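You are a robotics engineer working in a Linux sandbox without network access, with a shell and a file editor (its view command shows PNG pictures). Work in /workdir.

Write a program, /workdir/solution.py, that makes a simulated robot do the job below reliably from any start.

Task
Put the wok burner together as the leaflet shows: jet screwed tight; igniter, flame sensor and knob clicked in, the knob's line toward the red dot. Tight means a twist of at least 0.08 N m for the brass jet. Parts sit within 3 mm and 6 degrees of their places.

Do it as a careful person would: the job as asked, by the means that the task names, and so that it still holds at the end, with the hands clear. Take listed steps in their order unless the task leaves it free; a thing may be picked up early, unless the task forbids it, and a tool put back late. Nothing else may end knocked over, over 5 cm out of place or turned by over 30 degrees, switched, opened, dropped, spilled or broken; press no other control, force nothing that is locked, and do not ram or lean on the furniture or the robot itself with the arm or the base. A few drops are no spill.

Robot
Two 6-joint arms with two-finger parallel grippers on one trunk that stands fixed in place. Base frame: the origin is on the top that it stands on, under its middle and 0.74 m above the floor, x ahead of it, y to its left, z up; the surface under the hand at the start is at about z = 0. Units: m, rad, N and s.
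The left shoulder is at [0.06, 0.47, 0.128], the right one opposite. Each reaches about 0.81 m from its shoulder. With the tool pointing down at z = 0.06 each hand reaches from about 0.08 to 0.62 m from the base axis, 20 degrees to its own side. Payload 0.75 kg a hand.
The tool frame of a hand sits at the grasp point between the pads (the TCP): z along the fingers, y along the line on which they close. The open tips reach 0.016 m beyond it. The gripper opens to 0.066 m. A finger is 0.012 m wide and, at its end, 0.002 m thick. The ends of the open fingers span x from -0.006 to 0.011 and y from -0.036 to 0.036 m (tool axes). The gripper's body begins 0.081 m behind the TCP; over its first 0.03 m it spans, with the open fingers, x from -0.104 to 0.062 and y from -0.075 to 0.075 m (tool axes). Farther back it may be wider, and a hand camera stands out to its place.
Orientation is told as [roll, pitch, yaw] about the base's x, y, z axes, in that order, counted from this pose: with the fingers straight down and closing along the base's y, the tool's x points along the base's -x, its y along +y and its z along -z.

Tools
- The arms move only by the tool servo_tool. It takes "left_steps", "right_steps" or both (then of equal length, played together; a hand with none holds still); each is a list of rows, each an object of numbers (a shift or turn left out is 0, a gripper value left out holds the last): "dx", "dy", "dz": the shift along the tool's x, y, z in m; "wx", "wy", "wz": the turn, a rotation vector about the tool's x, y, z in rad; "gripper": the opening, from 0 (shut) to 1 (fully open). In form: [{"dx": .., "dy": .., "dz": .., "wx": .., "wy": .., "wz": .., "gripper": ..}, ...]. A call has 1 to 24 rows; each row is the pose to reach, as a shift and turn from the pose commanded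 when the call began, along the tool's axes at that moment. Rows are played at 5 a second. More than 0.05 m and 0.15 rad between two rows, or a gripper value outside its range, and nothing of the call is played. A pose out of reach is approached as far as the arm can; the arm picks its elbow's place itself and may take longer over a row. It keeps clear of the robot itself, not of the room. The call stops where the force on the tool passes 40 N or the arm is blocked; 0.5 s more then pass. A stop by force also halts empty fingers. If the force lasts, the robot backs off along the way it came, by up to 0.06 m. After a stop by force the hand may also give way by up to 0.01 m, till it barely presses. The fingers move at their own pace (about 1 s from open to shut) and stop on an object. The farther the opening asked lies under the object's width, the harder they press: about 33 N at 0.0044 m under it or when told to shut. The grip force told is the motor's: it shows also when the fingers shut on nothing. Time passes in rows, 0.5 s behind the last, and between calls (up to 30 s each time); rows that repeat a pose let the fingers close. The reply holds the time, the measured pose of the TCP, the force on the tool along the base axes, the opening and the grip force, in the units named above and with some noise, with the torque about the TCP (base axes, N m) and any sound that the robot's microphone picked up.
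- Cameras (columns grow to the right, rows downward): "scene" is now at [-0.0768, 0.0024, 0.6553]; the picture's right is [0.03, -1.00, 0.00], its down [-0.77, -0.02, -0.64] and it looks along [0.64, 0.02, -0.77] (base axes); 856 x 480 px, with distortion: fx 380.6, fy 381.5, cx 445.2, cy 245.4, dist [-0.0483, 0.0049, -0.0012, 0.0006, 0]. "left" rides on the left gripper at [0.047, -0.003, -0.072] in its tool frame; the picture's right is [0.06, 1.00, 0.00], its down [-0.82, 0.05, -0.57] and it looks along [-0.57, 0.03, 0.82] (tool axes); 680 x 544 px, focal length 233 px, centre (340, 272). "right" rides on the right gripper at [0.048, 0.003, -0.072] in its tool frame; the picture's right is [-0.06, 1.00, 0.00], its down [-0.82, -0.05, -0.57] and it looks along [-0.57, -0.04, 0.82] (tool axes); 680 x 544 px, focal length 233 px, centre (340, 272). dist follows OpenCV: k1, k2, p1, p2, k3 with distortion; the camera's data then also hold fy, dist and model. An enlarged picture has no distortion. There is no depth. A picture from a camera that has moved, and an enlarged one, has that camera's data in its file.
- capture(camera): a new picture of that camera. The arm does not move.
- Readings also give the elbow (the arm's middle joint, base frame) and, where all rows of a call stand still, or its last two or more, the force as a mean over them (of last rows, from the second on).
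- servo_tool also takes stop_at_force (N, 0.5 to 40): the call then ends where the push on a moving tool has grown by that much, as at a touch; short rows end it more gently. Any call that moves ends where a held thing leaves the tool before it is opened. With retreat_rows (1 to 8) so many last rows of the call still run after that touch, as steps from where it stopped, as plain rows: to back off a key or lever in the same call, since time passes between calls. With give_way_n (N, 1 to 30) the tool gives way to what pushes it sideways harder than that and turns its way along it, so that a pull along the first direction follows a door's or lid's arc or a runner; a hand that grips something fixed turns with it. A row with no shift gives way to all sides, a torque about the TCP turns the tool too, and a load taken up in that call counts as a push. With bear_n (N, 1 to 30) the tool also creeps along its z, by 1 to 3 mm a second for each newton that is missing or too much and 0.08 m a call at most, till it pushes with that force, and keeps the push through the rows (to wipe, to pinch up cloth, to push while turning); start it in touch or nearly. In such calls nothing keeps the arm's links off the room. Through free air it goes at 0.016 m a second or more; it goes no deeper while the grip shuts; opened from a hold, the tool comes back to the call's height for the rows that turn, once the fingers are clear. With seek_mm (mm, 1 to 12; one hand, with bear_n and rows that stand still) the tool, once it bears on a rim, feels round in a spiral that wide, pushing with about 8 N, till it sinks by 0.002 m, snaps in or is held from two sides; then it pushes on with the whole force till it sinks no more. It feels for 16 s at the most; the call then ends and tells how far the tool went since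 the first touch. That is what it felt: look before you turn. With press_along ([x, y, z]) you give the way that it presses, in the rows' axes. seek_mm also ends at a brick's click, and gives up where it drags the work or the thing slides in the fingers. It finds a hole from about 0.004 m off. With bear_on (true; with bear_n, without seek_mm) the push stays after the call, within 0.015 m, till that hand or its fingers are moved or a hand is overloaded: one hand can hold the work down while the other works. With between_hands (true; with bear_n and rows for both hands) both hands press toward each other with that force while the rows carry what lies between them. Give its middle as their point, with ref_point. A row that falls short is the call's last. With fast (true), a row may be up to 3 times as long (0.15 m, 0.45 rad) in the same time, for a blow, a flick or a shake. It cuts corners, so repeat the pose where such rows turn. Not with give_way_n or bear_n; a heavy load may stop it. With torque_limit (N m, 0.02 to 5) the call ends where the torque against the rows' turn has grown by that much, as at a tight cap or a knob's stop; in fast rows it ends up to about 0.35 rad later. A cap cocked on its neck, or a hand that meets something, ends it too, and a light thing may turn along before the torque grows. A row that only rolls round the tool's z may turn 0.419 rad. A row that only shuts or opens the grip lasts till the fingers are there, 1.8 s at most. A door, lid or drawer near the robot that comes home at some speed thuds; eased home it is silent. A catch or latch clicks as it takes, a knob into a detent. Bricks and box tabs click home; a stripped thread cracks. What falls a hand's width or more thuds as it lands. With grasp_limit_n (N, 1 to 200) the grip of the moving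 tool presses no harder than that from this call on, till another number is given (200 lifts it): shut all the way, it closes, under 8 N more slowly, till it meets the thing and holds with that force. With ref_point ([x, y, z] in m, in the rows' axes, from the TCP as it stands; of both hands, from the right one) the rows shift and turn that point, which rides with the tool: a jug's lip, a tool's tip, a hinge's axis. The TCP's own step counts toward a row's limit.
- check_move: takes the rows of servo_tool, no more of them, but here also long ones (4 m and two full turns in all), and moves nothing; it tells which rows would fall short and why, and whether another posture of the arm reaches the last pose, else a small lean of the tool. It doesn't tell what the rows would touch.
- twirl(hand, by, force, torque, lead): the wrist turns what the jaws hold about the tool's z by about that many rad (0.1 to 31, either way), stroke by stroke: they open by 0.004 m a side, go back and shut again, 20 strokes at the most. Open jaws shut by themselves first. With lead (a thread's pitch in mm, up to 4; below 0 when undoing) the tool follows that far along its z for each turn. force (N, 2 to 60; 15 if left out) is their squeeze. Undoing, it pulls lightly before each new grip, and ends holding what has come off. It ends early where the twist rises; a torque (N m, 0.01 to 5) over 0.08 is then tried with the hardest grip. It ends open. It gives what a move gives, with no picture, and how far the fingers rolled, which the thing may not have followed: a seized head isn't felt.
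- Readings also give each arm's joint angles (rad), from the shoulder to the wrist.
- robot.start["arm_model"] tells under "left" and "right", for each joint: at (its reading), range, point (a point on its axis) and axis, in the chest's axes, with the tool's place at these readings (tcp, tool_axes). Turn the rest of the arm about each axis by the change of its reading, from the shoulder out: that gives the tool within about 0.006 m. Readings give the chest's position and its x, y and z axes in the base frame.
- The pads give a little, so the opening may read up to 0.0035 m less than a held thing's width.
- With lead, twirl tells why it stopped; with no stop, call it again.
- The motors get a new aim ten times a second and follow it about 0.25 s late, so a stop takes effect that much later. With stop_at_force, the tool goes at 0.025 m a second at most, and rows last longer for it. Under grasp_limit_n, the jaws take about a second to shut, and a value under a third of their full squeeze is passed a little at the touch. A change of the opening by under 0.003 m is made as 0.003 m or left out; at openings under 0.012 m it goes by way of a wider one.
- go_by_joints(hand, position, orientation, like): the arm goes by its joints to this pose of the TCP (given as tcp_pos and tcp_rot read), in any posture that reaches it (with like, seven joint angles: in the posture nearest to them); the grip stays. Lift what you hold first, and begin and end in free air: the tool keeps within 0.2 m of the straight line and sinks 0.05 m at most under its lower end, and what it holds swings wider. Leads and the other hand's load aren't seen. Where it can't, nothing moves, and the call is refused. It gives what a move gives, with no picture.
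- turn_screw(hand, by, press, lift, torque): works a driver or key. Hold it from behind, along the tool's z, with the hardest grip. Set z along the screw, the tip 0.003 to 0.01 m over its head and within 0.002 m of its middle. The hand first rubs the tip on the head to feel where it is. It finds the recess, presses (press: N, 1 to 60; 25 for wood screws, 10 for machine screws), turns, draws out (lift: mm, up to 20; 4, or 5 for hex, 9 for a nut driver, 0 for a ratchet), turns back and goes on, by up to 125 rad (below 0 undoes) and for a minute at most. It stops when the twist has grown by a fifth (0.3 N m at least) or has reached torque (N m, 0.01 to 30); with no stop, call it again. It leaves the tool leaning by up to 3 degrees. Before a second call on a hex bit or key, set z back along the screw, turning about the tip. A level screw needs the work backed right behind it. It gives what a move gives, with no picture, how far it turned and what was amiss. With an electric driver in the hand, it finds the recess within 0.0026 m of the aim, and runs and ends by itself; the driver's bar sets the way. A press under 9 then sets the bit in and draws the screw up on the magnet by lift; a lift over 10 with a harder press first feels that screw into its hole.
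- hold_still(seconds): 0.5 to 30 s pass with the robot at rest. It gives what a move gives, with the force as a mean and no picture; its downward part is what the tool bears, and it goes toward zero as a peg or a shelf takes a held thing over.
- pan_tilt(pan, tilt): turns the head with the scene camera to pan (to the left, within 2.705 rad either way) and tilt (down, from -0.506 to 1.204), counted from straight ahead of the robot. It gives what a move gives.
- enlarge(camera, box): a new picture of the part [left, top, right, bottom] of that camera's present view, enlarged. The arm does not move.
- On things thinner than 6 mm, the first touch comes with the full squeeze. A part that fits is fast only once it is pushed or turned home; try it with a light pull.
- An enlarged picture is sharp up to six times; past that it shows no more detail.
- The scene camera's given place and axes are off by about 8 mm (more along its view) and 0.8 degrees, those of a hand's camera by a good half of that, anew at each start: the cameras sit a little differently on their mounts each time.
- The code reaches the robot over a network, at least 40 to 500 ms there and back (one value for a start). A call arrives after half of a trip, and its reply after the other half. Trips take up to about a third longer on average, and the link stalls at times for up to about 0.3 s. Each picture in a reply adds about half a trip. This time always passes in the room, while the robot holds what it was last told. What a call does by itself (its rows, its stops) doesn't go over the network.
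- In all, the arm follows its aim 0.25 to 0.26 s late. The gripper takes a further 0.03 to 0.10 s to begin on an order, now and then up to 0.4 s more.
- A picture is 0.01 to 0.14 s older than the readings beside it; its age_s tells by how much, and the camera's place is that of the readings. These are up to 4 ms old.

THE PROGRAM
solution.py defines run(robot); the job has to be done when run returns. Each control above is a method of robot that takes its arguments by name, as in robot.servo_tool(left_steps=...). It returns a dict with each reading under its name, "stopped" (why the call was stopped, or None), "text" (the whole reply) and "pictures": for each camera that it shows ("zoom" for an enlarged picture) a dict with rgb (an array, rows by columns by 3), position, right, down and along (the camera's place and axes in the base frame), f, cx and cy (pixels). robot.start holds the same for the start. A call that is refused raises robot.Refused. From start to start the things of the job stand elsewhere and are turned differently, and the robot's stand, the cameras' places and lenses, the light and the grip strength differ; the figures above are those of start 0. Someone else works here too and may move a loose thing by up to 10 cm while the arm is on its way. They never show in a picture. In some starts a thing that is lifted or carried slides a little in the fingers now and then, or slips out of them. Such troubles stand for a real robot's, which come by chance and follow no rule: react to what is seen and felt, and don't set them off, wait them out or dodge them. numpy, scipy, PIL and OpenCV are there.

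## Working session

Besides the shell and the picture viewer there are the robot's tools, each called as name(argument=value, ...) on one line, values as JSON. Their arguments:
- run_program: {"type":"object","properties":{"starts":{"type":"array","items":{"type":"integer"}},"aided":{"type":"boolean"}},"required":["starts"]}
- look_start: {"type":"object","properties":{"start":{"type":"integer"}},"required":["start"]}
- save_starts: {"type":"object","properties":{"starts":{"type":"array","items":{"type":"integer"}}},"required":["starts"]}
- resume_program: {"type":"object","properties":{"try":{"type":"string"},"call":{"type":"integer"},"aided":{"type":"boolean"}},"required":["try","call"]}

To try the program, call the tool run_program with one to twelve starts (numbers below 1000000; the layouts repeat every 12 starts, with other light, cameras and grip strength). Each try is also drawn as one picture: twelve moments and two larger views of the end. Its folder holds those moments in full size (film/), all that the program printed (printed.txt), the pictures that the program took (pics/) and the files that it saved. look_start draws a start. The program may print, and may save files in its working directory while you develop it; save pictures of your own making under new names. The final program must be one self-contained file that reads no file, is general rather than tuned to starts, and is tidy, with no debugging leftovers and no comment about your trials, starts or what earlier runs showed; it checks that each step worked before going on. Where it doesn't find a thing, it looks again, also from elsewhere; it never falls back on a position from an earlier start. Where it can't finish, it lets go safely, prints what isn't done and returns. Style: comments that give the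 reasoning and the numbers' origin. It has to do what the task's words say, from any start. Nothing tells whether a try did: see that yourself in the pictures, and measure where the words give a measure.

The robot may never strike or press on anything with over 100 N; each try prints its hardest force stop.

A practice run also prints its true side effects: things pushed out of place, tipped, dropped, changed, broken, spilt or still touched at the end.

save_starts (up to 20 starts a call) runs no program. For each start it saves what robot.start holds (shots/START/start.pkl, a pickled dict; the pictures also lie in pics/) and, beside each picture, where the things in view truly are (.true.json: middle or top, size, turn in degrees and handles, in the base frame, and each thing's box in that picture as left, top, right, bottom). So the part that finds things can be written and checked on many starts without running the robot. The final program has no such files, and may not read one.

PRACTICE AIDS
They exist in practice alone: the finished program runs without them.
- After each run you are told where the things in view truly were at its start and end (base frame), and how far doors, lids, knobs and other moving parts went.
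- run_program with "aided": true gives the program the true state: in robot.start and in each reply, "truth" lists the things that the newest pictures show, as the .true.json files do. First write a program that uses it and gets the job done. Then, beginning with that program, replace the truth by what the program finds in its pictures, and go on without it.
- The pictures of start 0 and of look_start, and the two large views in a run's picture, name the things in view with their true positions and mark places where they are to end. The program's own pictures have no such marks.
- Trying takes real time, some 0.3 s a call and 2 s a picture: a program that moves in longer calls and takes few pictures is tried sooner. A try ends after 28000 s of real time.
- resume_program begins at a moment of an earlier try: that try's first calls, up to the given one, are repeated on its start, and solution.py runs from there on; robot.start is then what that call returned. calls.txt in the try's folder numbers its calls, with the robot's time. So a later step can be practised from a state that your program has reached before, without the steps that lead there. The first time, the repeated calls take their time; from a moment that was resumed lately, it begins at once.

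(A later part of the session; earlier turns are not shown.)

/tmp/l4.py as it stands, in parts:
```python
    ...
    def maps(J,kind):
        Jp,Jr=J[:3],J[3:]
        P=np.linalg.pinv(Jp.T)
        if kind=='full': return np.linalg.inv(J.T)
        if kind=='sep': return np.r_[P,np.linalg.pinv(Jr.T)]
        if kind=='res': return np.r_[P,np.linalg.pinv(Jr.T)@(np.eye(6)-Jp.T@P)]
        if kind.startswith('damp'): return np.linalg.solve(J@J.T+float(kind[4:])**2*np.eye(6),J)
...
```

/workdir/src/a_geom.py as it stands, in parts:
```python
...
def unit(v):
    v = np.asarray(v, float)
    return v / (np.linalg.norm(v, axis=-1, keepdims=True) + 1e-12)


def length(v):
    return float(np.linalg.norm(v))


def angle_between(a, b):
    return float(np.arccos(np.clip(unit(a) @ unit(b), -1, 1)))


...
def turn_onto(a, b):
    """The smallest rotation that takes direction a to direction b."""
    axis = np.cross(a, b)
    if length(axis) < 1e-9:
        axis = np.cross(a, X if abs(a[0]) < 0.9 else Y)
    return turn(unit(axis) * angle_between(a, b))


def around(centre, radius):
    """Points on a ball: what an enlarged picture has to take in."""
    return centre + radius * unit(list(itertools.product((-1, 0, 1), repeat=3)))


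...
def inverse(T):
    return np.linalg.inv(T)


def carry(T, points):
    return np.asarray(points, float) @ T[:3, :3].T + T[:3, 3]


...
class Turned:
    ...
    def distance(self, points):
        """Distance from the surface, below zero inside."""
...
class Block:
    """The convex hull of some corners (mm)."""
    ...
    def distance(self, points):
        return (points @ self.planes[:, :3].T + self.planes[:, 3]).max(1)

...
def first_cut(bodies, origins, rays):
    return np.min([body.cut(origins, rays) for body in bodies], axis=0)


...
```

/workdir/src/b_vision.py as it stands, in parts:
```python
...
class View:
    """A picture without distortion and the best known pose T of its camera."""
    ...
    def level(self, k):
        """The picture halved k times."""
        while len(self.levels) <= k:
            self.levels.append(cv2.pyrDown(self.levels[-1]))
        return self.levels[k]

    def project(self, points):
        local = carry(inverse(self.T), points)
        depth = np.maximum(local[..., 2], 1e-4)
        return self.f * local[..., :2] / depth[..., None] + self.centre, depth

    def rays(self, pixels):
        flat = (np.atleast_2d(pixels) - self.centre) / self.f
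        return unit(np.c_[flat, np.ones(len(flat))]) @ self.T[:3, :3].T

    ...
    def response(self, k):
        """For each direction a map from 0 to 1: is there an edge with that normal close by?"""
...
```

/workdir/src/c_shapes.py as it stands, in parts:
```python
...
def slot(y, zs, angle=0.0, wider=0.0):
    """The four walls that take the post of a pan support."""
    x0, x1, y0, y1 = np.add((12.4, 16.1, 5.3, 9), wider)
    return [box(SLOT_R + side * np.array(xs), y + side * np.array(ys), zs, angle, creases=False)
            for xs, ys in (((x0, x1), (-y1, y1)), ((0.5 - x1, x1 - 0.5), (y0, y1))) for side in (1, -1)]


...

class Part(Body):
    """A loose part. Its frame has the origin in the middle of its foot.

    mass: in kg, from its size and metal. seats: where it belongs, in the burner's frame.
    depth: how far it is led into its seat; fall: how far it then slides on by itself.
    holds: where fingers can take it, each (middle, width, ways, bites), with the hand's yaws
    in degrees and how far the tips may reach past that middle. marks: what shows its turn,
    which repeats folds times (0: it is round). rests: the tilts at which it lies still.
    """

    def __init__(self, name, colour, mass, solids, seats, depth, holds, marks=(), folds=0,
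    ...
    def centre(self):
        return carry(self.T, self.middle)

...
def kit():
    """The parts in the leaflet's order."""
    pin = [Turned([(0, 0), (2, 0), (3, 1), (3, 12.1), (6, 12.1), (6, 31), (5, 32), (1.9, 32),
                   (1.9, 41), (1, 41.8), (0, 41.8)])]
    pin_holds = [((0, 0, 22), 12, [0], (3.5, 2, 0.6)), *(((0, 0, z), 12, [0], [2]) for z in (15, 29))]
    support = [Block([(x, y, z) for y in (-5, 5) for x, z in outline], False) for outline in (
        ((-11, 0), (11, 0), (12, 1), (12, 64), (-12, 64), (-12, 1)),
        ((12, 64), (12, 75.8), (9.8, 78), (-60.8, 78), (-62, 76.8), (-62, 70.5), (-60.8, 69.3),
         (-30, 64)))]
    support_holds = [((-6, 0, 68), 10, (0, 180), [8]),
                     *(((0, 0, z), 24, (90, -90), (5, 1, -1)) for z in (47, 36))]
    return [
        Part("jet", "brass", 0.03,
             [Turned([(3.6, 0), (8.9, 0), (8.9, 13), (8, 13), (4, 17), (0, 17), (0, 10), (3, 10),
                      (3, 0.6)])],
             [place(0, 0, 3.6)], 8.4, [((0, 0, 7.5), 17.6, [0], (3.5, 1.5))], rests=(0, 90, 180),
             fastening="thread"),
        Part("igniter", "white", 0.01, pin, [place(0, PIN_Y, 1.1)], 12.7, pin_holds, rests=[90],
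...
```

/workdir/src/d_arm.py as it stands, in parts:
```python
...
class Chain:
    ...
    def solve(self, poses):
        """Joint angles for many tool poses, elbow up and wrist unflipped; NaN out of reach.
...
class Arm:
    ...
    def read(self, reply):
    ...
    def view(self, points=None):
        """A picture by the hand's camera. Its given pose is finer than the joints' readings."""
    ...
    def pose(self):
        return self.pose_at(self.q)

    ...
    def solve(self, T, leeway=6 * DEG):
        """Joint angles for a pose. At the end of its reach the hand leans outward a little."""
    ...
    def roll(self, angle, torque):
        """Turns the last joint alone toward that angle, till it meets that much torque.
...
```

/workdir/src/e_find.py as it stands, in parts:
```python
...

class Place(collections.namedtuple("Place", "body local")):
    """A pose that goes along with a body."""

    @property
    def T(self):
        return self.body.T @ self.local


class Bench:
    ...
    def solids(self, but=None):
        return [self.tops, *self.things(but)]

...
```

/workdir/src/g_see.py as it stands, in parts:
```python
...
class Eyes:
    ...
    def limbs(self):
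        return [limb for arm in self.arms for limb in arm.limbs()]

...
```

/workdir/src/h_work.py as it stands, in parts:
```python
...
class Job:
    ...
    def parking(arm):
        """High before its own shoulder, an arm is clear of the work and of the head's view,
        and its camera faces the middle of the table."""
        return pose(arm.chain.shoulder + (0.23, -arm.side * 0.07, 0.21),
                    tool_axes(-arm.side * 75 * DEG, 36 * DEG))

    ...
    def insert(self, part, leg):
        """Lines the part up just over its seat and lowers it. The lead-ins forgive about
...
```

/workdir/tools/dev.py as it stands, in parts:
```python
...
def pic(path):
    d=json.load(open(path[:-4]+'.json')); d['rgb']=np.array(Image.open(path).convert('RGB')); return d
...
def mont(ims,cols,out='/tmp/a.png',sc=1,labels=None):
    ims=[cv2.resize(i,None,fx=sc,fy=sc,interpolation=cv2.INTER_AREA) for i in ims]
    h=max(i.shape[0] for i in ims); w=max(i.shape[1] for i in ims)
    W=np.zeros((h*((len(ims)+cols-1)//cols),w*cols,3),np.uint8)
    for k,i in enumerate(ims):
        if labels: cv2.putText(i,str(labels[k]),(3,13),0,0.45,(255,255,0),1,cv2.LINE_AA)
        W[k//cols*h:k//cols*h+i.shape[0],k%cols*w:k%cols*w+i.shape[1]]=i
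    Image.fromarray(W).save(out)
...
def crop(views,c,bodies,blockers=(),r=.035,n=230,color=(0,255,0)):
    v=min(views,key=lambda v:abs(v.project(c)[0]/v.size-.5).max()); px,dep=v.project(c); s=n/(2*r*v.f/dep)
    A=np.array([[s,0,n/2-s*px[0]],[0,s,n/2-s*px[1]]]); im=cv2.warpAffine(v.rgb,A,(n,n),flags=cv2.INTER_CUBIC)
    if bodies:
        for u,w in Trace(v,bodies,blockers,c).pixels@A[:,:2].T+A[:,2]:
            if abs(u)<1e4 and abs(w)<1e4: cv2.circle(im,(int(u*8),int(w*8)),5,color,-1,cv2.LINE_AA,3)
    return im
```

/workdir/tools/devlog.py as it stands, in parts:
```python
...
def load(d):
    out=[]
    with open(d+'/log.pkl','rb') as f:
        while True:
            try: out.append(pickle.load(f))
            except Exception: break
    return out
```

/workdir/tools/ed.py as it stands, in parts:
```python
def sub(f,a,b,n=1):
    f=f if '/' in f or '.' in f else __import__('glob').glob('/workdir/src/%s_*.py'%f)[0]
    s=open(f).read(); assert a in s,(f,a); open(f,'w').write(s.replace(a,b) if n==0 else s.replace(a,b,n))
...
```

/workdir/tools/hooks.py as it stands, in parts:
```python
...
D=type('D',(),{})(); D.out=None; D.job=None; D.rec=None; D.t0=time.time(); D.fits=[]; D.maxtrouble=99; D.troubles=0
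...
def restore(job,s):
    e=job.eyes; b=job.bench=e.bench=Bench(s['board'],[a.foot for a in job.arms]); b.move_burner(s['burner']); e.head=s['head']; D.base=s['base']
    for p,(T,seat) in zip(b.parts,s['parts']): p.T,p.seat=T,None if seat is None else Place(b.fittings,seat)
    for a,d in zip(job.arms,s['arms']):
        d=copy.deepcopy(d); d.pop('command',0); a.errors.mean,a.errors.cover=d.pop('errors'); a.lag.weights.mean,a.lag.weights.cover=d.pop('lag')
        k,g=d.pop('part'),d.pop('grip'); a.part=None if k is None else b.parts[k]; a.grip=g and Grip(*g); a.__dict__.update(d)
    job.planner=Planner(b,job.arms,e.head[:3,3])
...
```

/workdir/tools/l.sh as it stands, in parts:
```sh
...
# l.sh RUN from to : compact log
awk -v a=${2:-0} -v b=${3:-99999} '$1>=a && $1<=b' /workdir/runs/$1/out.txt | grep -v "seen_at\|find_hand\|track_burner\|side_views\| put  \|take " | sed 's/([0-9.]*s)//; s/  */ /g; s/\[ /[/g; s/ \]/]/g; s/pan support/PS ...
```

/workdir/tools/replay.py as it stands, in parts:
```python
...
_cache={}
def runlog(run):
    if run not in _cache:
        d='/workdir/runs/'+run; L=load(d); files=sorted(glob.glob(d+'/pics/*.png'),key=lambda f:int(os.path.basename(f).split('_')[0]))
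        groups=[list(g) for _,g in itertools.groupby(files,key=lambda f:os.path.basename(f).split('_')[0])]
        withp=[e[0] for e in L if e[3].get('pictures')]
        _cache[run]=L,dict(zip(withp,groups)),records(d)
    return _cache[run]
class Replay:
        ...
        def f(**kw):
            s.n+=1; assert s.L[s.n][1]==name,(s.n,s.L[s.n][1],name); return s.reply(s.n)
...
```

View /tmp/a.png

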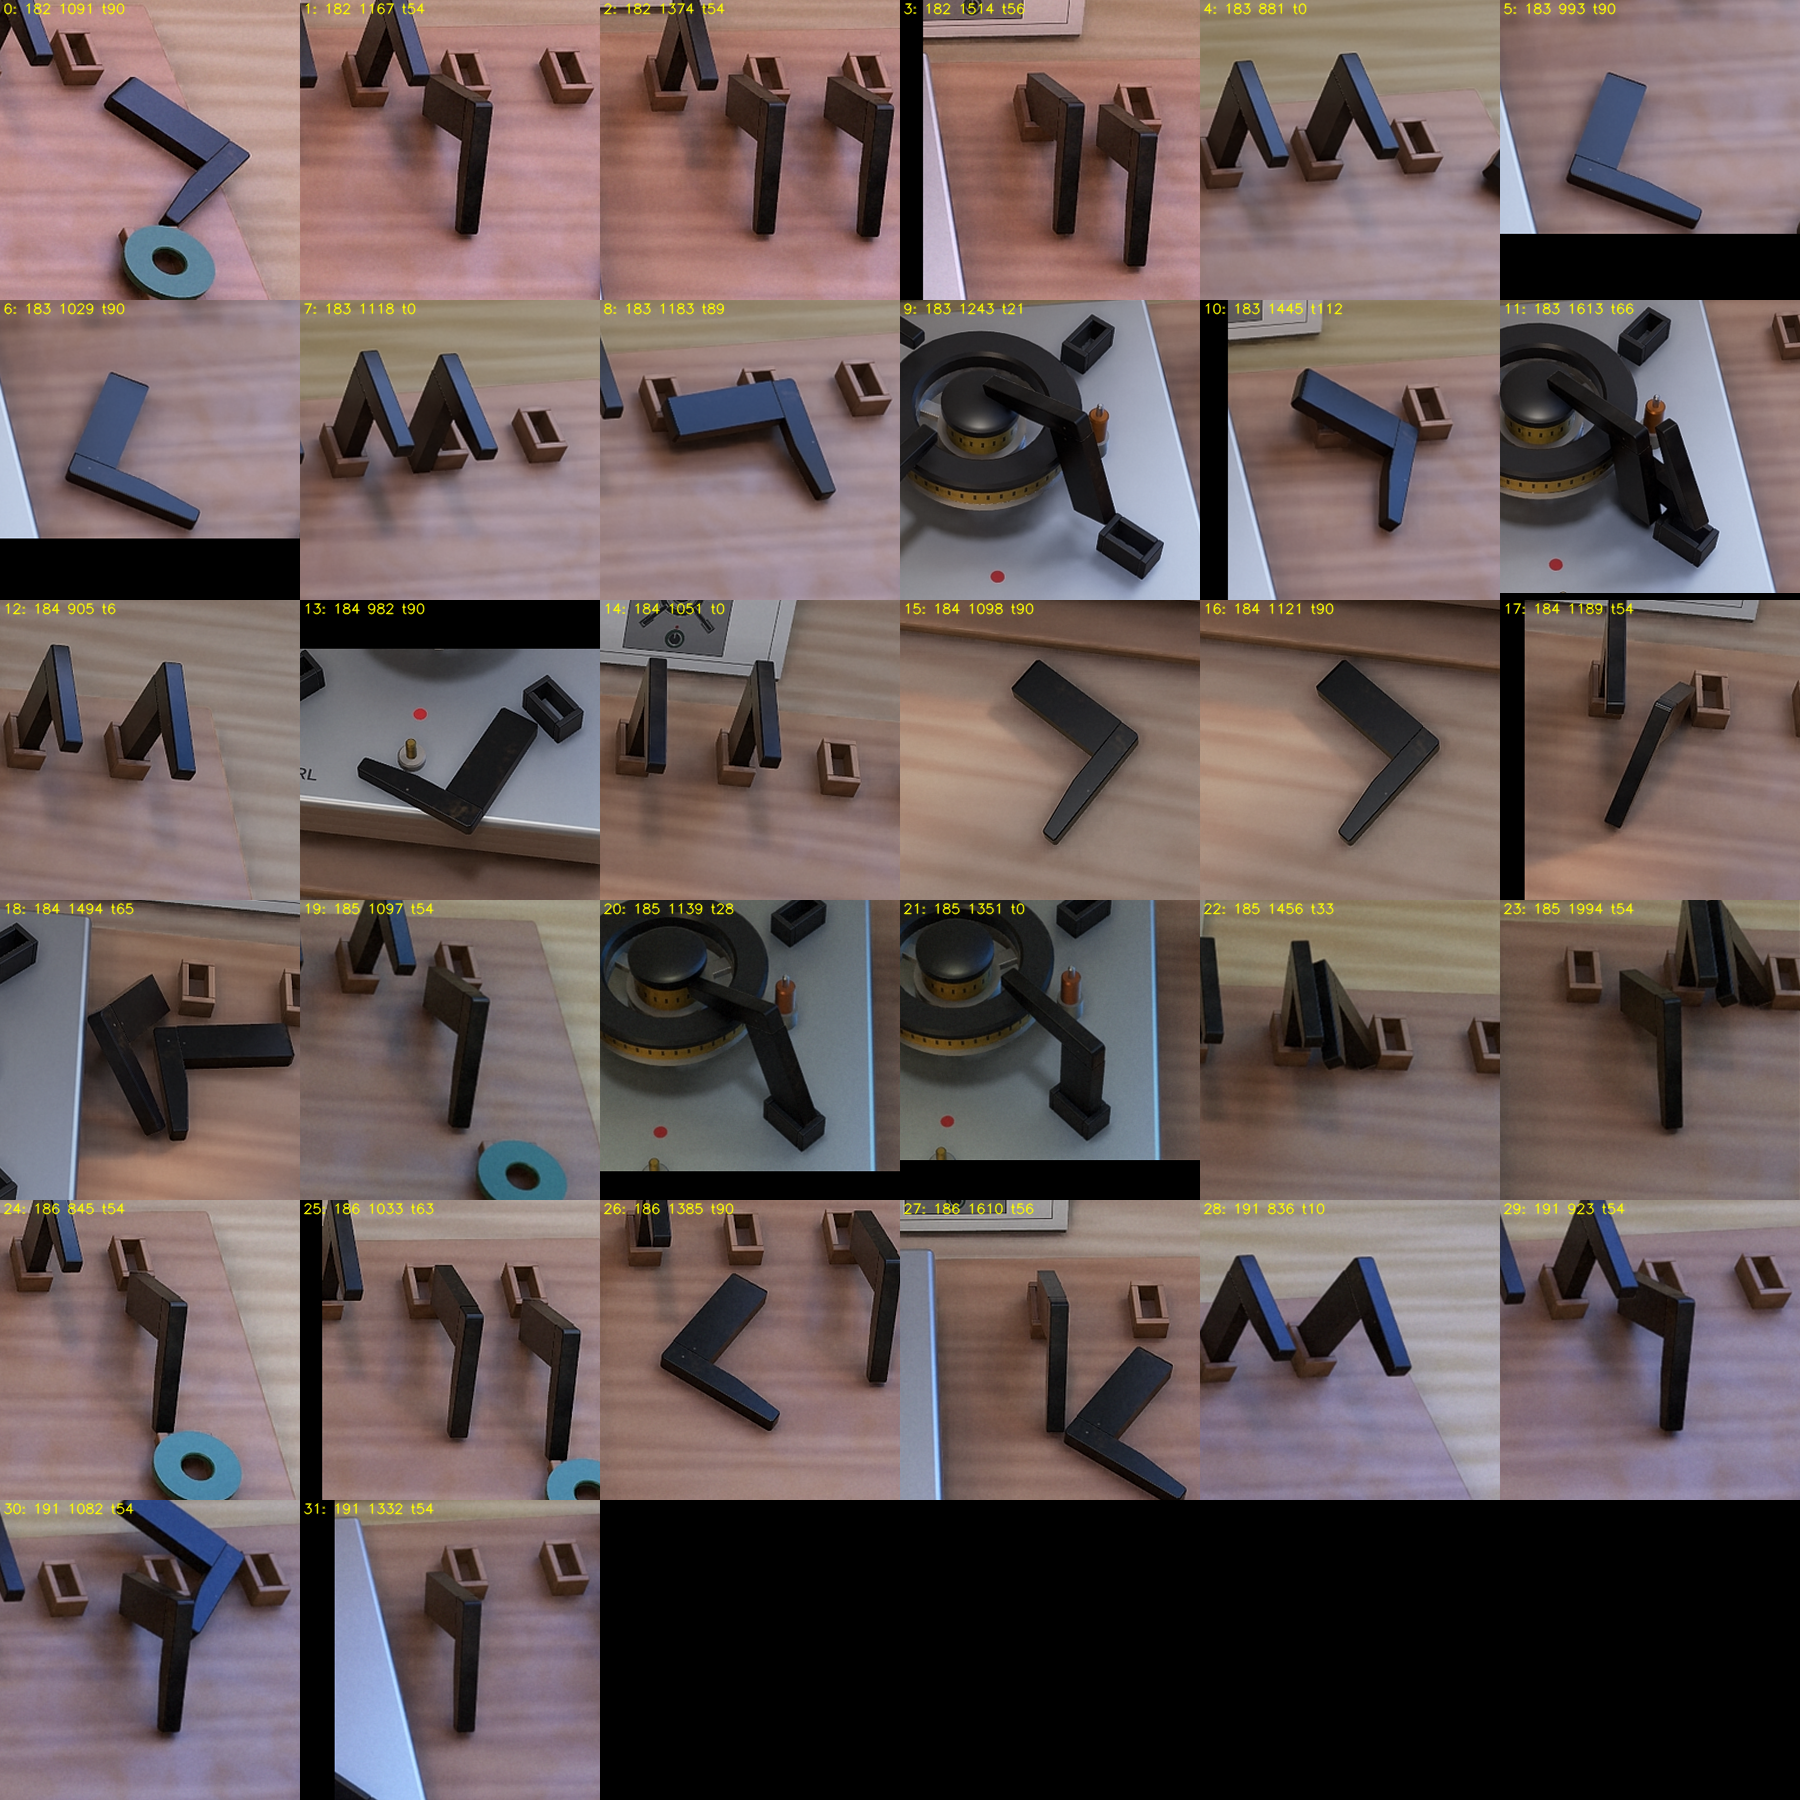

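```bash
cd /workdir && cat tools/bench.py tools/mkbench.py tools/ed.py; ls /tmp/bench | wc -l; cat src/_head.txt; sed -n 1,100p src/a_geom.py
```

```text
# dev: ranks of the true spots in cached overviews
__name__='x'; exec(open('/workdir/tools/replay.py').read())
def case(f):
    c=pickle.load(open(f,'rb')); R=type('R',(),{})(); R.start=c['start']; job=Job(R)
    for a,q in zip(job.arms,c['q']): a.q=q
    b=job.bench=job.eyes.bench=Bench(c['burner'],[a.foot for a in job.arms])
    for p,T in zip(b.parts,c['Ts']):
        p.T=T; ts=[t for t in c['truth'] if kind_of(t[0])==kind_of(p.name)]
        p.true=None if not ts else min(ts,key=lambda t:0 if T is None else length(t[1]-p.centre))
        if p.true and (T is None or length(p.true[1]-p.centre)>8*MM):
            p.T=p.about(p.true[1],turn(p.true[2]*DEG*Z)@turn(-p.true[3]*DEG*Y))
    return job,[View(*v) for v in c['views']],c
FILES=sorted(glob.glob('/tmp/bench/*.pkl'))
# dev: caches first overviews of logged runs
exec(open('/workdir/tools/first.py').read())
os.makedirs('/tmp/bench',exist_ok=True)
runs={}
for d in sorted(glob.glob('/workdir/runs/0[2-9]*_start*')):
    if os.path.exists(d+'/rec.pkl'): runs[d.split('start')[1]]=os.path.basename(d)
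for s,run in list(runs.items())[int(sys.argv[1])::2]:
    if os.path.exists('/tmp/bench/%s.pkl'%s): continue
    try:
        job,views=first(run); rec=runlog(run)[2][0]
        Ts=[T for T,_ in rec[4]['parts']]
        # the first close look is the best pose
        truth=[(t['name'],np.array(t['centre'])-D.base+job.bench.stands.T[:3,3],t['yaw'],t['tilt']) for t in D.truth]
        pickle.dump(dict(run=run,burner=job.bench.burner,Ts=Ts,truth=truth,views=[(dict(rgb=v.rgb,f=v.f,cx=v.centre[0]+.5,cy=v.centre[1]+.5),v.T) for v in views],q=[a.q for a in job.arms],start={k:v for k,v in D.robot.start.items()}),open('/tmp/bench/%s.pkl'%s,'wb'))
        print(run,end=' ')
    except Exception as e: print(run,'FAIL',repr(e)[:60])
    _cache.clear()
def sub(f,a,b,n=1):
    f=f if '/' in f or '.' in f else __import__('glob').glob('/workdir/src/%s_*.py'%f)[0]
    s=open(f).read(); assert a in s,(f,a); open(f,'w').write(s.replace(a,b) if n==0 else s.replace(a,b,n))
def between(f,a,b,new):
    f=f if '/' in f or '.' in f else __import__('glob').glob('/workdir/src/%s_*.py'%f)[0]
    s=open(f).read(); i=s.index(a); j=s.index(b,i) if b else len(s); open(f,'w').write(s[:i]+new+s[j:])
44
"""Puts the wok burner together as its leaflet shows.

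The arms' readings are off by several mm and degrees, while the parts fit to about half a mm.
So all is done by sight. Models of the burner, the parts and the fingers are fitted to the edges
in the pictures; that finds the parts, corrects the arms' models and checks each step. A planner
picks the hand, the grip and, where one grip won't do, a place to set the part down in between.
"""
import collections
import contextlib
import copy
import functools
import itertools
import re

import cv2
import numpy as np
from scipy import ndimage, sparse
from scipy.linalg import block_diag
from scipy.spatial import ConvexHull
from scipy.spatial.distance import cdist
from scipy.spatial.transform import Rotation

MM = 1e-3
DEG = np.pi / 180
X, Y, Z = np.eye(3)


# ----------------------------------------------------------------------------- poses
# A pose is a 4 x 4 matrix. A twist is a shift and a rotation vector, in that order.

def unit(v):
    v = np.asarray(v, float)
    return v / (np.linalg.norm(v, axis=-1, keepdims=True) + 1e-12)


def length(v):
    return float(np.linalg.norm(v))


def angle_between(a, b):
    return float(np.arccos(np.clip(unit(a) @ unit(b), -1, 1)))


def wrap(angle, period=2 * np.pi):
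    return (angle + period / 2) % period - period / 2


def heading(angle):
    return np.array([np.cos(angle), np.sin(angle), 0.0])


def bearing(v):
    return float(np.arctan2(v[1], v[0]))


def turn(vector):
    return cv2.Rodrigues(np.asarray(vector, float))[0]


def turn_vector(matrix):
    return Rotation.from_matrix(matrix).as_rotvec()


def turn_onto(a, b):
    """The smallest rotation that takes direction a to direction b."""
    axis = np.cross(a, b)
    if length(axis) < 1e-9:
        axis = np.cross(a, X if abs(a[0]) < 0.9 else Y)
    return turn(unit(axis) * angle_between(a, b))


def around(centre, radius):
    """Points on a ball: what an enlarged picture has to take in."""
    return centre + radius * unit(list(itertools.product((-1, 0, 1), repeat=3)))


def sample(points, count):
    return points[np.linspace(0, len(points) - 1, count).astype(int)]


def pose(position=(0, 0, 0), rotation=np.eye(3)):
    T = np.eye(4)
    T[:3, :3], T[:3, 3] = rotation, position
    return T


def inverse(T):
    return np.linalg.inv(T)


def carry(T, points):
    return np.asarray(points, float) @ T[:3, :3].T + T[:3, 3]


def shifted(T, shift):
    return pose(shift) @ T


def levelled(T, height):
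    return pose(np.r_[T[:2, 3], height], turn(bearing(T[:3, 0]) * Z))


def motion(twist, pivot):
    """The rigid motion that turns about pivot and then shifts."""
    R = turn(twist[3:])
    return pose(pivot - R @ pivot + twist[:3], R)
```

```bash
cd /workdir && cp -r src bak/src_032 && cat > tools/mkdrops.py <<'E'
# dev: caches overviews after each drop of a support
__name__='x'; exec(open('/workdir/tools/replay.py').read())
os.makedirs('/tmp/drops',exist_ok=True)
for d in sorted(glob.glob('/workdir/runs/0[2-9]*_start*')):
    run=os.path.basename(d)
    if not os.path.exists(d+'/out.txt') or run<sys.argv[1]: continue
    lines=[l for l in open(d+'/out.txt') if 'RECOVER' in l and 'support' in l and ('DROPPED' in l or 'slipped' in l)]
    for line in lines:
      try:
        L,files,recs=runlog(run); n=int(line.split()[0])
        m=next(k for k in range(n,len(L)-6) if all(L[k+j][1]=='enlarge' and L[k+j][2]['camera']=='scene' for j in range(6)))
        s=[r for r in recs if r[1]<=n][-1][5]; tr={}
        for j in range(6):
            for t in L[m+j][3].get('truth',[]): tr[t['name']+str(np.round(t['centre'],3))]=t
        off=s['board'][:3,3]-s['base']
        start=dict(L[0][3],pictures={f.split('_')[-1][:-4]:pic(f) for f in files[0]})
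        for a,h in zip(s['arms'],('left','right')): a['part']=None
        pickle.dump(dict(s=s,start=start,reply=L[m][3] if 'left_joint angles' in L[m][3] else L[m-1][3],views=[pic(files[m+j][0]) for j in range(6)],truth=[dict(t,centre=t['centre']+off) for t in tr.values()]),open('/tmp/drops/%s_%04d.pkl'%(run.replace('start',''),n),'wb'))
      except Exception as e: print(run,line[:5],repr(e)[:80])
    _cache.clear()
E
python3 tools/mkdrops.py 024; ls /tmp/drops | tr '\n' ' '; grep -n "def read" -A14 src/d_arm.py
```

```text
027_154_0975.pkl 028_157_0702.pkl 028_157_0871.pkl 028_163_0884.pkl 030_173_0677.pkl 030_178_0936.pkl 030_180_1006.pkl 032_182_1091.pkl 032_182_1167.pkl 032_182_1374.pkl 032_182_1514.pkl 032_183_0881.pkl 032_183_0993.pkl 032_183_1029.pkl 032_183_1118.pkl 032_183_1183.pkl 032_183_1243.pkl 032_183_1445.pkl 032_183_1613.pkl 032_184_0905.pkl 032_184_0982.pkl 032_184_1051.pkl 032_184_1098.pkl 032_184_1121.pkl 032_184_1189.pkl 032_184_1494.pkl 032_185_1097.pkl 032_185_1139.pkl 032_185_1351.pkl 032_185_1456.pkl 032_185_1994.pkl 032_186_0845.pkl 032_186_1033.pkl 032_186_1385.pkl 032_186_1610.pkl 032_191_0836.pkl 032_191_0923.pkl 032_191_1082.pkl 032_191_1332.pkl 174:    def read(self, reply):
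175-        # The angles come in steps of 1.5 mrad, the tool's place to 0.1 mm: use both.
176-        q = np.array(reply[self.name + "_joint angles"])[JOINTS]
177-        place = self.chain.forward(q)[:3, 3]
178-        J = self.chain.jacobian(q, place)[:3]
179-        miss = reply[self.name + "_tcp_pos"] - place
180-        self.q = q + J.T @ np.linalg.solve(J @ J.T + 0.2 ** 2 * np.eye(3), miss)
181-        self.gap = reply[self.name + "_width"]
182-        self.reply = reply
183-
184-    def view(self, points=None):
185-        """A picture by the hand's camera. Its given pose is finer than the joints' readings."""
186-        picture = self.lens.shoot(self.pose @ self.eye, points)
187-        T = self.chain.forward(self.q)
188-        J = self.chain.jacobian(self.q, T[:3, 3])
```

```bash
cd /workdir && cat > /tmp/e1.py <<'E'
exec(open('/workdir/tools/ed.py').read())
sub('c','''    support = [Block([(x, y, z) for y in (-5, 5) for x, z in outline], False) for outline in (
        ((-11, 0), (11, 0), (12, 1), (12, 64), (-12, 64), (-12, 1)),
        ((12, 64), (12, 75.8), (9.8, 78), (-60.8, 78), (-62, 76.8), (-62, 70.5), (-60.8, 69.3),
         (-30, 64)))]
''','''    support = [Block([(x, y, z) for y in (-5, 5) for x, z in outline], False)
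               for outline in (SUPPORT[:6], SUPPORT[5:])]
''')
sub('c','''

class Part(Body):''','''# A pan support is cut from 10 mm plate. Its outline in x and z, anticlockwise: post, then arm.
SUPPORT = [(-12, 64), (-12, 1), (-11, 0), (11, 0), (12, 1), (12, 64),
           (12, 75.8), (9.8, 78), (-60.8, 78), (-62, 76.8), (-62, 70.5), (-60.8, 69.3), (-30, 64)]
# Which way is up for it at rest: on a face, its foot, its top, its back, or on foot and tip.
SUPPORT_UPS = np.array([Y, -Y, Z, -Z, -X, unit((70, 0, 50))])


class Part(Body):''')
sub('e','''class Place(collections''','''def tumbles(view, part, centre, blockers):
    """Like guesses, for a pan support. Leaning on its neighbours, it may have any attitude,
    so random poses climb toward dark areas within its outline and edges along it."""
    tops, *things = blockers
    random, weight = np.random.default_rng(0), part.skin.mean(0)
    corners = np.insert(SUPPORT, 1, 0, axis=1) * MM - weight
    rim = np.vstack([np.linspace(a, b, round(length(b - a) / (6 * MM)) + 1, False)
                     for a, b in zip(corners, np.roll(corners, -1, 0))])
    steps = np.roll(rim, -1, 0) - rim
    rim, walls = rim + steps / 2, np.cross(Y, steps) * 10 * MM
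    face = np.mgrid[-59:12:7, 0:1, 4:78:7].reshape(3, -1).T * MM
    face = face[part.at(np.eye(4)).distance(face, MM) < 0] - weight
    k = int(np.clip(np.round(np.log2(view.f / length(centre - view.eye) * 1.5 * MM)), 0, 3))
    # Red tells black from wood and steel even where it mirrors the sky. Known things don't count.
    red = view.level(k)[..., 0]
    dark = np.tanh((np.percentile(red, 65) - 0.4 - red) / 0.15)
    v, u = np.nonzero(dark > -0.5)
    dark[v, u] *= np.isinf(first_cut(things, view.eye, view.rays(np.c_[u, v] * 2 ** k)))

    def look(maps, level, points, R, spots, *layer):
        u, v = (view.project(points @ R.swapaxes(1, 2) + spots[:, None])[0].T / 2 ** level).round().astype(int)
        return maps[(*layer, v.T.clip(0, maps.shape[-2] - 1), u.T.clip(0, maps.shape[-1] - 1))]

    def hover(R, spots):
        """By how much it is sunk into the tops, or higher above them than a rack or slot."""
        above = spots * [1, 1, 0] + 0.3 * Z
        room = spots[:, 2] + (R[:, 2] @ corners.T).min(1) - 0.3 + tops.cut(above, 0 * above - Z)
        return abs(room - room.clip(0, 20 * MM)).clip(0, 0.1)

    def merit(R, spots, level):
        sight = (unit(view.eye - spots)[:, None] @ R)[:, 0]
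        facing = sight @ walls.T
        near = 5 * MM * np.sign(sight[:, None] * Y)
        area = ((look(dark, k, rim, R, spots) * facing.clip(0)).sum(1)
                + look(dark, k, face + near, R, spots).sum(1) * abs(sight[:, 1]) * (7 * MM) ** 2)
        # Where a wall shows, the outline runs along the far face.
        du, dv, _ = (steps @ R.swapaxes(1, 2) @ view.T[:3, :3]).transpose(2, 0, 1)
        edges = look(view.response(level), level, rim - near * np.sign(facing)[..., None], R, spots,
                     np.round(np.arctan2(-du, dv) / np.pi * DIRECTIONS).astype(int) % DIRECTIONS)
        return (area / 0.005 + ((edges - 0.3) * np.hypot(du, dv)).sum(1) / 0.3
                - hover(R, spots) / 0.1)

    R = Rotation.from_quat(random.normal(size=(50000, 4))).as_matrix()
    spots = (centre + random.normal(0, 14 * MM, (len(R), 3))
             + random.uniform(-0.03, 0.11, (len(R), 1)) * unit(view.eye - centre))
    best = np.argsort(hover(R, spots))[:12000]
    best = best[np.argsort(-merit(R[best], spots[best], k + 1))]
    for stage, count in enumerate((600, 400, 250, 160, 100, 70, 50, 40, 40)):
        moves = random.normal(size=(count, 16, 6)) * 0.78 ** stage
        moves[:, 0] = 0
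        moves, parents = moves.reshape(-1, 6), best[:count].repeat(16)
        R = Rotation.from_rotvec(moves[:, 3:] * 10 * DEG).as_matrix() @ R[parents]
        spots = spots[parents] + moves[:, :3] * 4 * MM
        merits = merit(R, spots, k + (stage < 4)).reshape(count, 16)
        best = (16 * np.arange(count) + merits.argmax(1))[np.argsort(-merits.max(1))]
    return [pose(spots[i], R[i]) @ pose(-weight) for i in best]


class Place(collections''')
E
python3 /tmp/e1.py
cat > tools/drops.py <<'E'
__name__='x'; exec(open('/workdir/tools/replay.py').read())
DROPS=sorted(glob.glob('/tmp/drops/*.pkl'))
def dcase(f):
    c=pickle.load(open(f,'rb')); R=type('R',(),{})(); R.start=c['start']; D.job=job=Job(R); restore(job,c['s'])
    for a in job.arms:
        a.q=a.solve(job.parking(a)); a.gap=OPEN; a.parked=True
    views=[View(p,job.eyes.head) for p in c['views']]
    ts=[t for t in c['truth'] if 'support' in t['name']]
    S=[p for p in job.bench.parts if 'support' in p.name]
    for p in S:
        m=[t for t in ts if p.T is not None and length(t['centre']-p.centre)<7*MM and abs(t['tilt']-angle_between(p.T[:3,2],Z)/DEG)<5]
        if m: ts=[t for t in ts if t is not m[0]]
        else: p.T=None; p.seat=None
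    return job,views,[p for p in S if p.T is None],ts
def closer_of(views):
    def closer(points):
        c=points.mean(0); v=min(views,key=lambda v:abs(v.project(c)[0]/v.size-.5).max())
        r=np.linalg.norm(points-c,axis=1).max(); f=min(240*length(c-v.eye)/r,6*380)
        T=pose(v.eye,turn_onto(v.T[:3,2],unit(c-v.eye))@v.T[:3,:3]); K=np.array([[f,0,427.5],[0,f,239.5],[0,0,1]]); im=np.zeros((480,856,3),np.uint8)+np.median(v.rgb,(0,1)).astype(np.uint8)
        for w in [w for w in views if w is not v]+[v]:
            Kw=np.array([[w.f,0,w.centre[0]],[0,w.f,w.centre[1]],[0,0,1]])
            cv2.warpPerspective(w.rgb,K@T[:3,:3].T@w.T[:3,:3]@inverse(Kw),(856,480),im,cv2.INTER_CUBIC,cv2.BORDER_TRANSPARENT)
        return View(dict(rgb=im,f=f,cx=428,cy=240),T)
    return closer
def err(p,T,ts):
    t=min(ts,key=lambda t:length(t['centre']-carry(T,p.middle)))
    return length(t['centre']-carry(T,p.middle))/MM,angle_between(T[:3,2],Z)/DEG-t['tilt']
E
cat > /tmp/t1.py <<'E'
exec(open('/workdir/tools/drops.py').read())
ims=[];lab=[]
for i,f in enumerate(DROPS):
    job,views,lost,ts=dcase(f); b=job.bench; closer=closer_of(views)
    if not lost or not ts: print(i,'none'); continue
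    p=lost[0]; t=ts[-1]; c=t['centre']+12*MM*Z; bl=b.solids(p)+job.eyes.limbs()
    v=closer(around(c,p.radius+25*MM)); t0=time.time(); Ts=tumbles(v,p,c,bl)
    E=np.array([err(p,T,ts) for T in Ts]); ok=np.flatnonzero((E[:,0]<22)&(abs(E[:,1])<8))
    print(i,os.path.basename(f),t['tilt'],'best',E[0].round(),'first ok',ok[:1],len(ok),'%.1fs'%(time.time()-t0))
    ims.append(crop([v],c,[p.at(Ts[0])],r=.075,n=220)); lab.append(i)
mont(ims,8,labels=lab)
E
python3 /tmp/t1.py
```

```text
0 none
1 none
2 028_157_0871.pkl 17 best [36. 69.] first ok [10] 13 0.5s
3 028_163_0884.pkl 0 best [ 47. 162.] first ok [25] 3 0.5s
4 030_173_0677.pkl 90 best [5. 0.] first ok [0] 10 0.5s
5 030_178_0936.pkl 0 best [  4. 108.] first ok [4] 6 0.5s
6 030_180_1006.pkl 90 best [ 5. -3.] first ok [0] 10 0.5s
7 032_182_1091.pkl 90 best [9. 2.] first ok [0] 4 0.5s
8 032_182_1167.pkl 54 best [51. 81.] first ok [1] 4 0.5s
9 032_182_1374.pkl 54 best [14. -5.] first ok [0] 3 0.5s
10 032_182_1514.pkl 54 best [46. 57.] first ok [11] 2 0.5s
11 032_183_0881.pkl 103 best [18. -1.] first ok [0] 4 0.5s
12 032_183_0993.pkl 90 best [11.  2.] first ok [0] 8 0.5s
13 032_183_1029.pkl 90 best [15. -0.] first ok [0] 4 0.5s
14 032_183_1118.pkl 0 best [ 5. 94.] first ok [4] 11 0.5s
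15 032_183_1183.pkl 89 best [  3. -38.] first ok [2] 2 0.5s
16 032_183_1243.pkl 21 best [ 3. -1.] first ok [0] 17 0.5s
17 032_183_1445.pkl 21 best [11. 74.] first ok [2] 18 0.5s
18 032_183_1613.pkl 12 best [43. 23.] first ok [24] 2 0.5s
19 032_184_0905.pkl 6 best [ 5. 95.] first ok [7] 7 0.5s
20 032_184_0982.pkl 90 best [ 6. -0.] first ok [0] 9 0.5s
21 032_184_1051.pkl 107 best [ 15. -45.] first ok [1] 9 0.5s
22 032_184_1098.pkl 6 best [ 43. 159.] first ok [3] 7 0.5s
23 032_184_1121.pkl 6 best [42. 71.] first ok [6] 10 0.5s
24 032_184_1189.pkl 54 best [ 47. 123.] first ok [] 0 0.5s
25 032_184_1494.pkl 65 best [18. -3.] first ok [0] 6 0.5s
26 032_185_1097.pkl 54 best [45. 86.] first ok [1] 5 0.5s
27 032_185_1139.pkl 28 best [ 1. 58.] first ok [2] 9 0.5s
28 none
29 032_185_1456.pkl 33 best [32. 40.] first ok [] 0 0.5s
30 032_185_1994.pkl 34 best [51. 64.] first ok [] 0 0.5s
31 032_186_0845.pkl 54 best [54. 81.] first ok [2] 7 0.5s
32 032_186_1033.pkl 54 best [49. 82.] first ok [3] 6 0.5s
33 032_186_1385.pkl 54 best [46. 82.] first ok [3] 3 0.5s
34 032_186_1610.pkl 54 best [5. 3.] first ok [0] 8 0.6s
35 032_191_0836.pkl 10 best [ 2. 83.] first ok [8] 19 0.5s
36 032_191_0923.pkl 54 best [48. 78.] first ok [14] 2 0.5s
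37 032_191_1082.pkl 54 best [37. 11.] first ok [14] 1 0.5s
38 032_191_1332.pkl 54 best [ 23. -26.] first ok [] 0 0.5s
```

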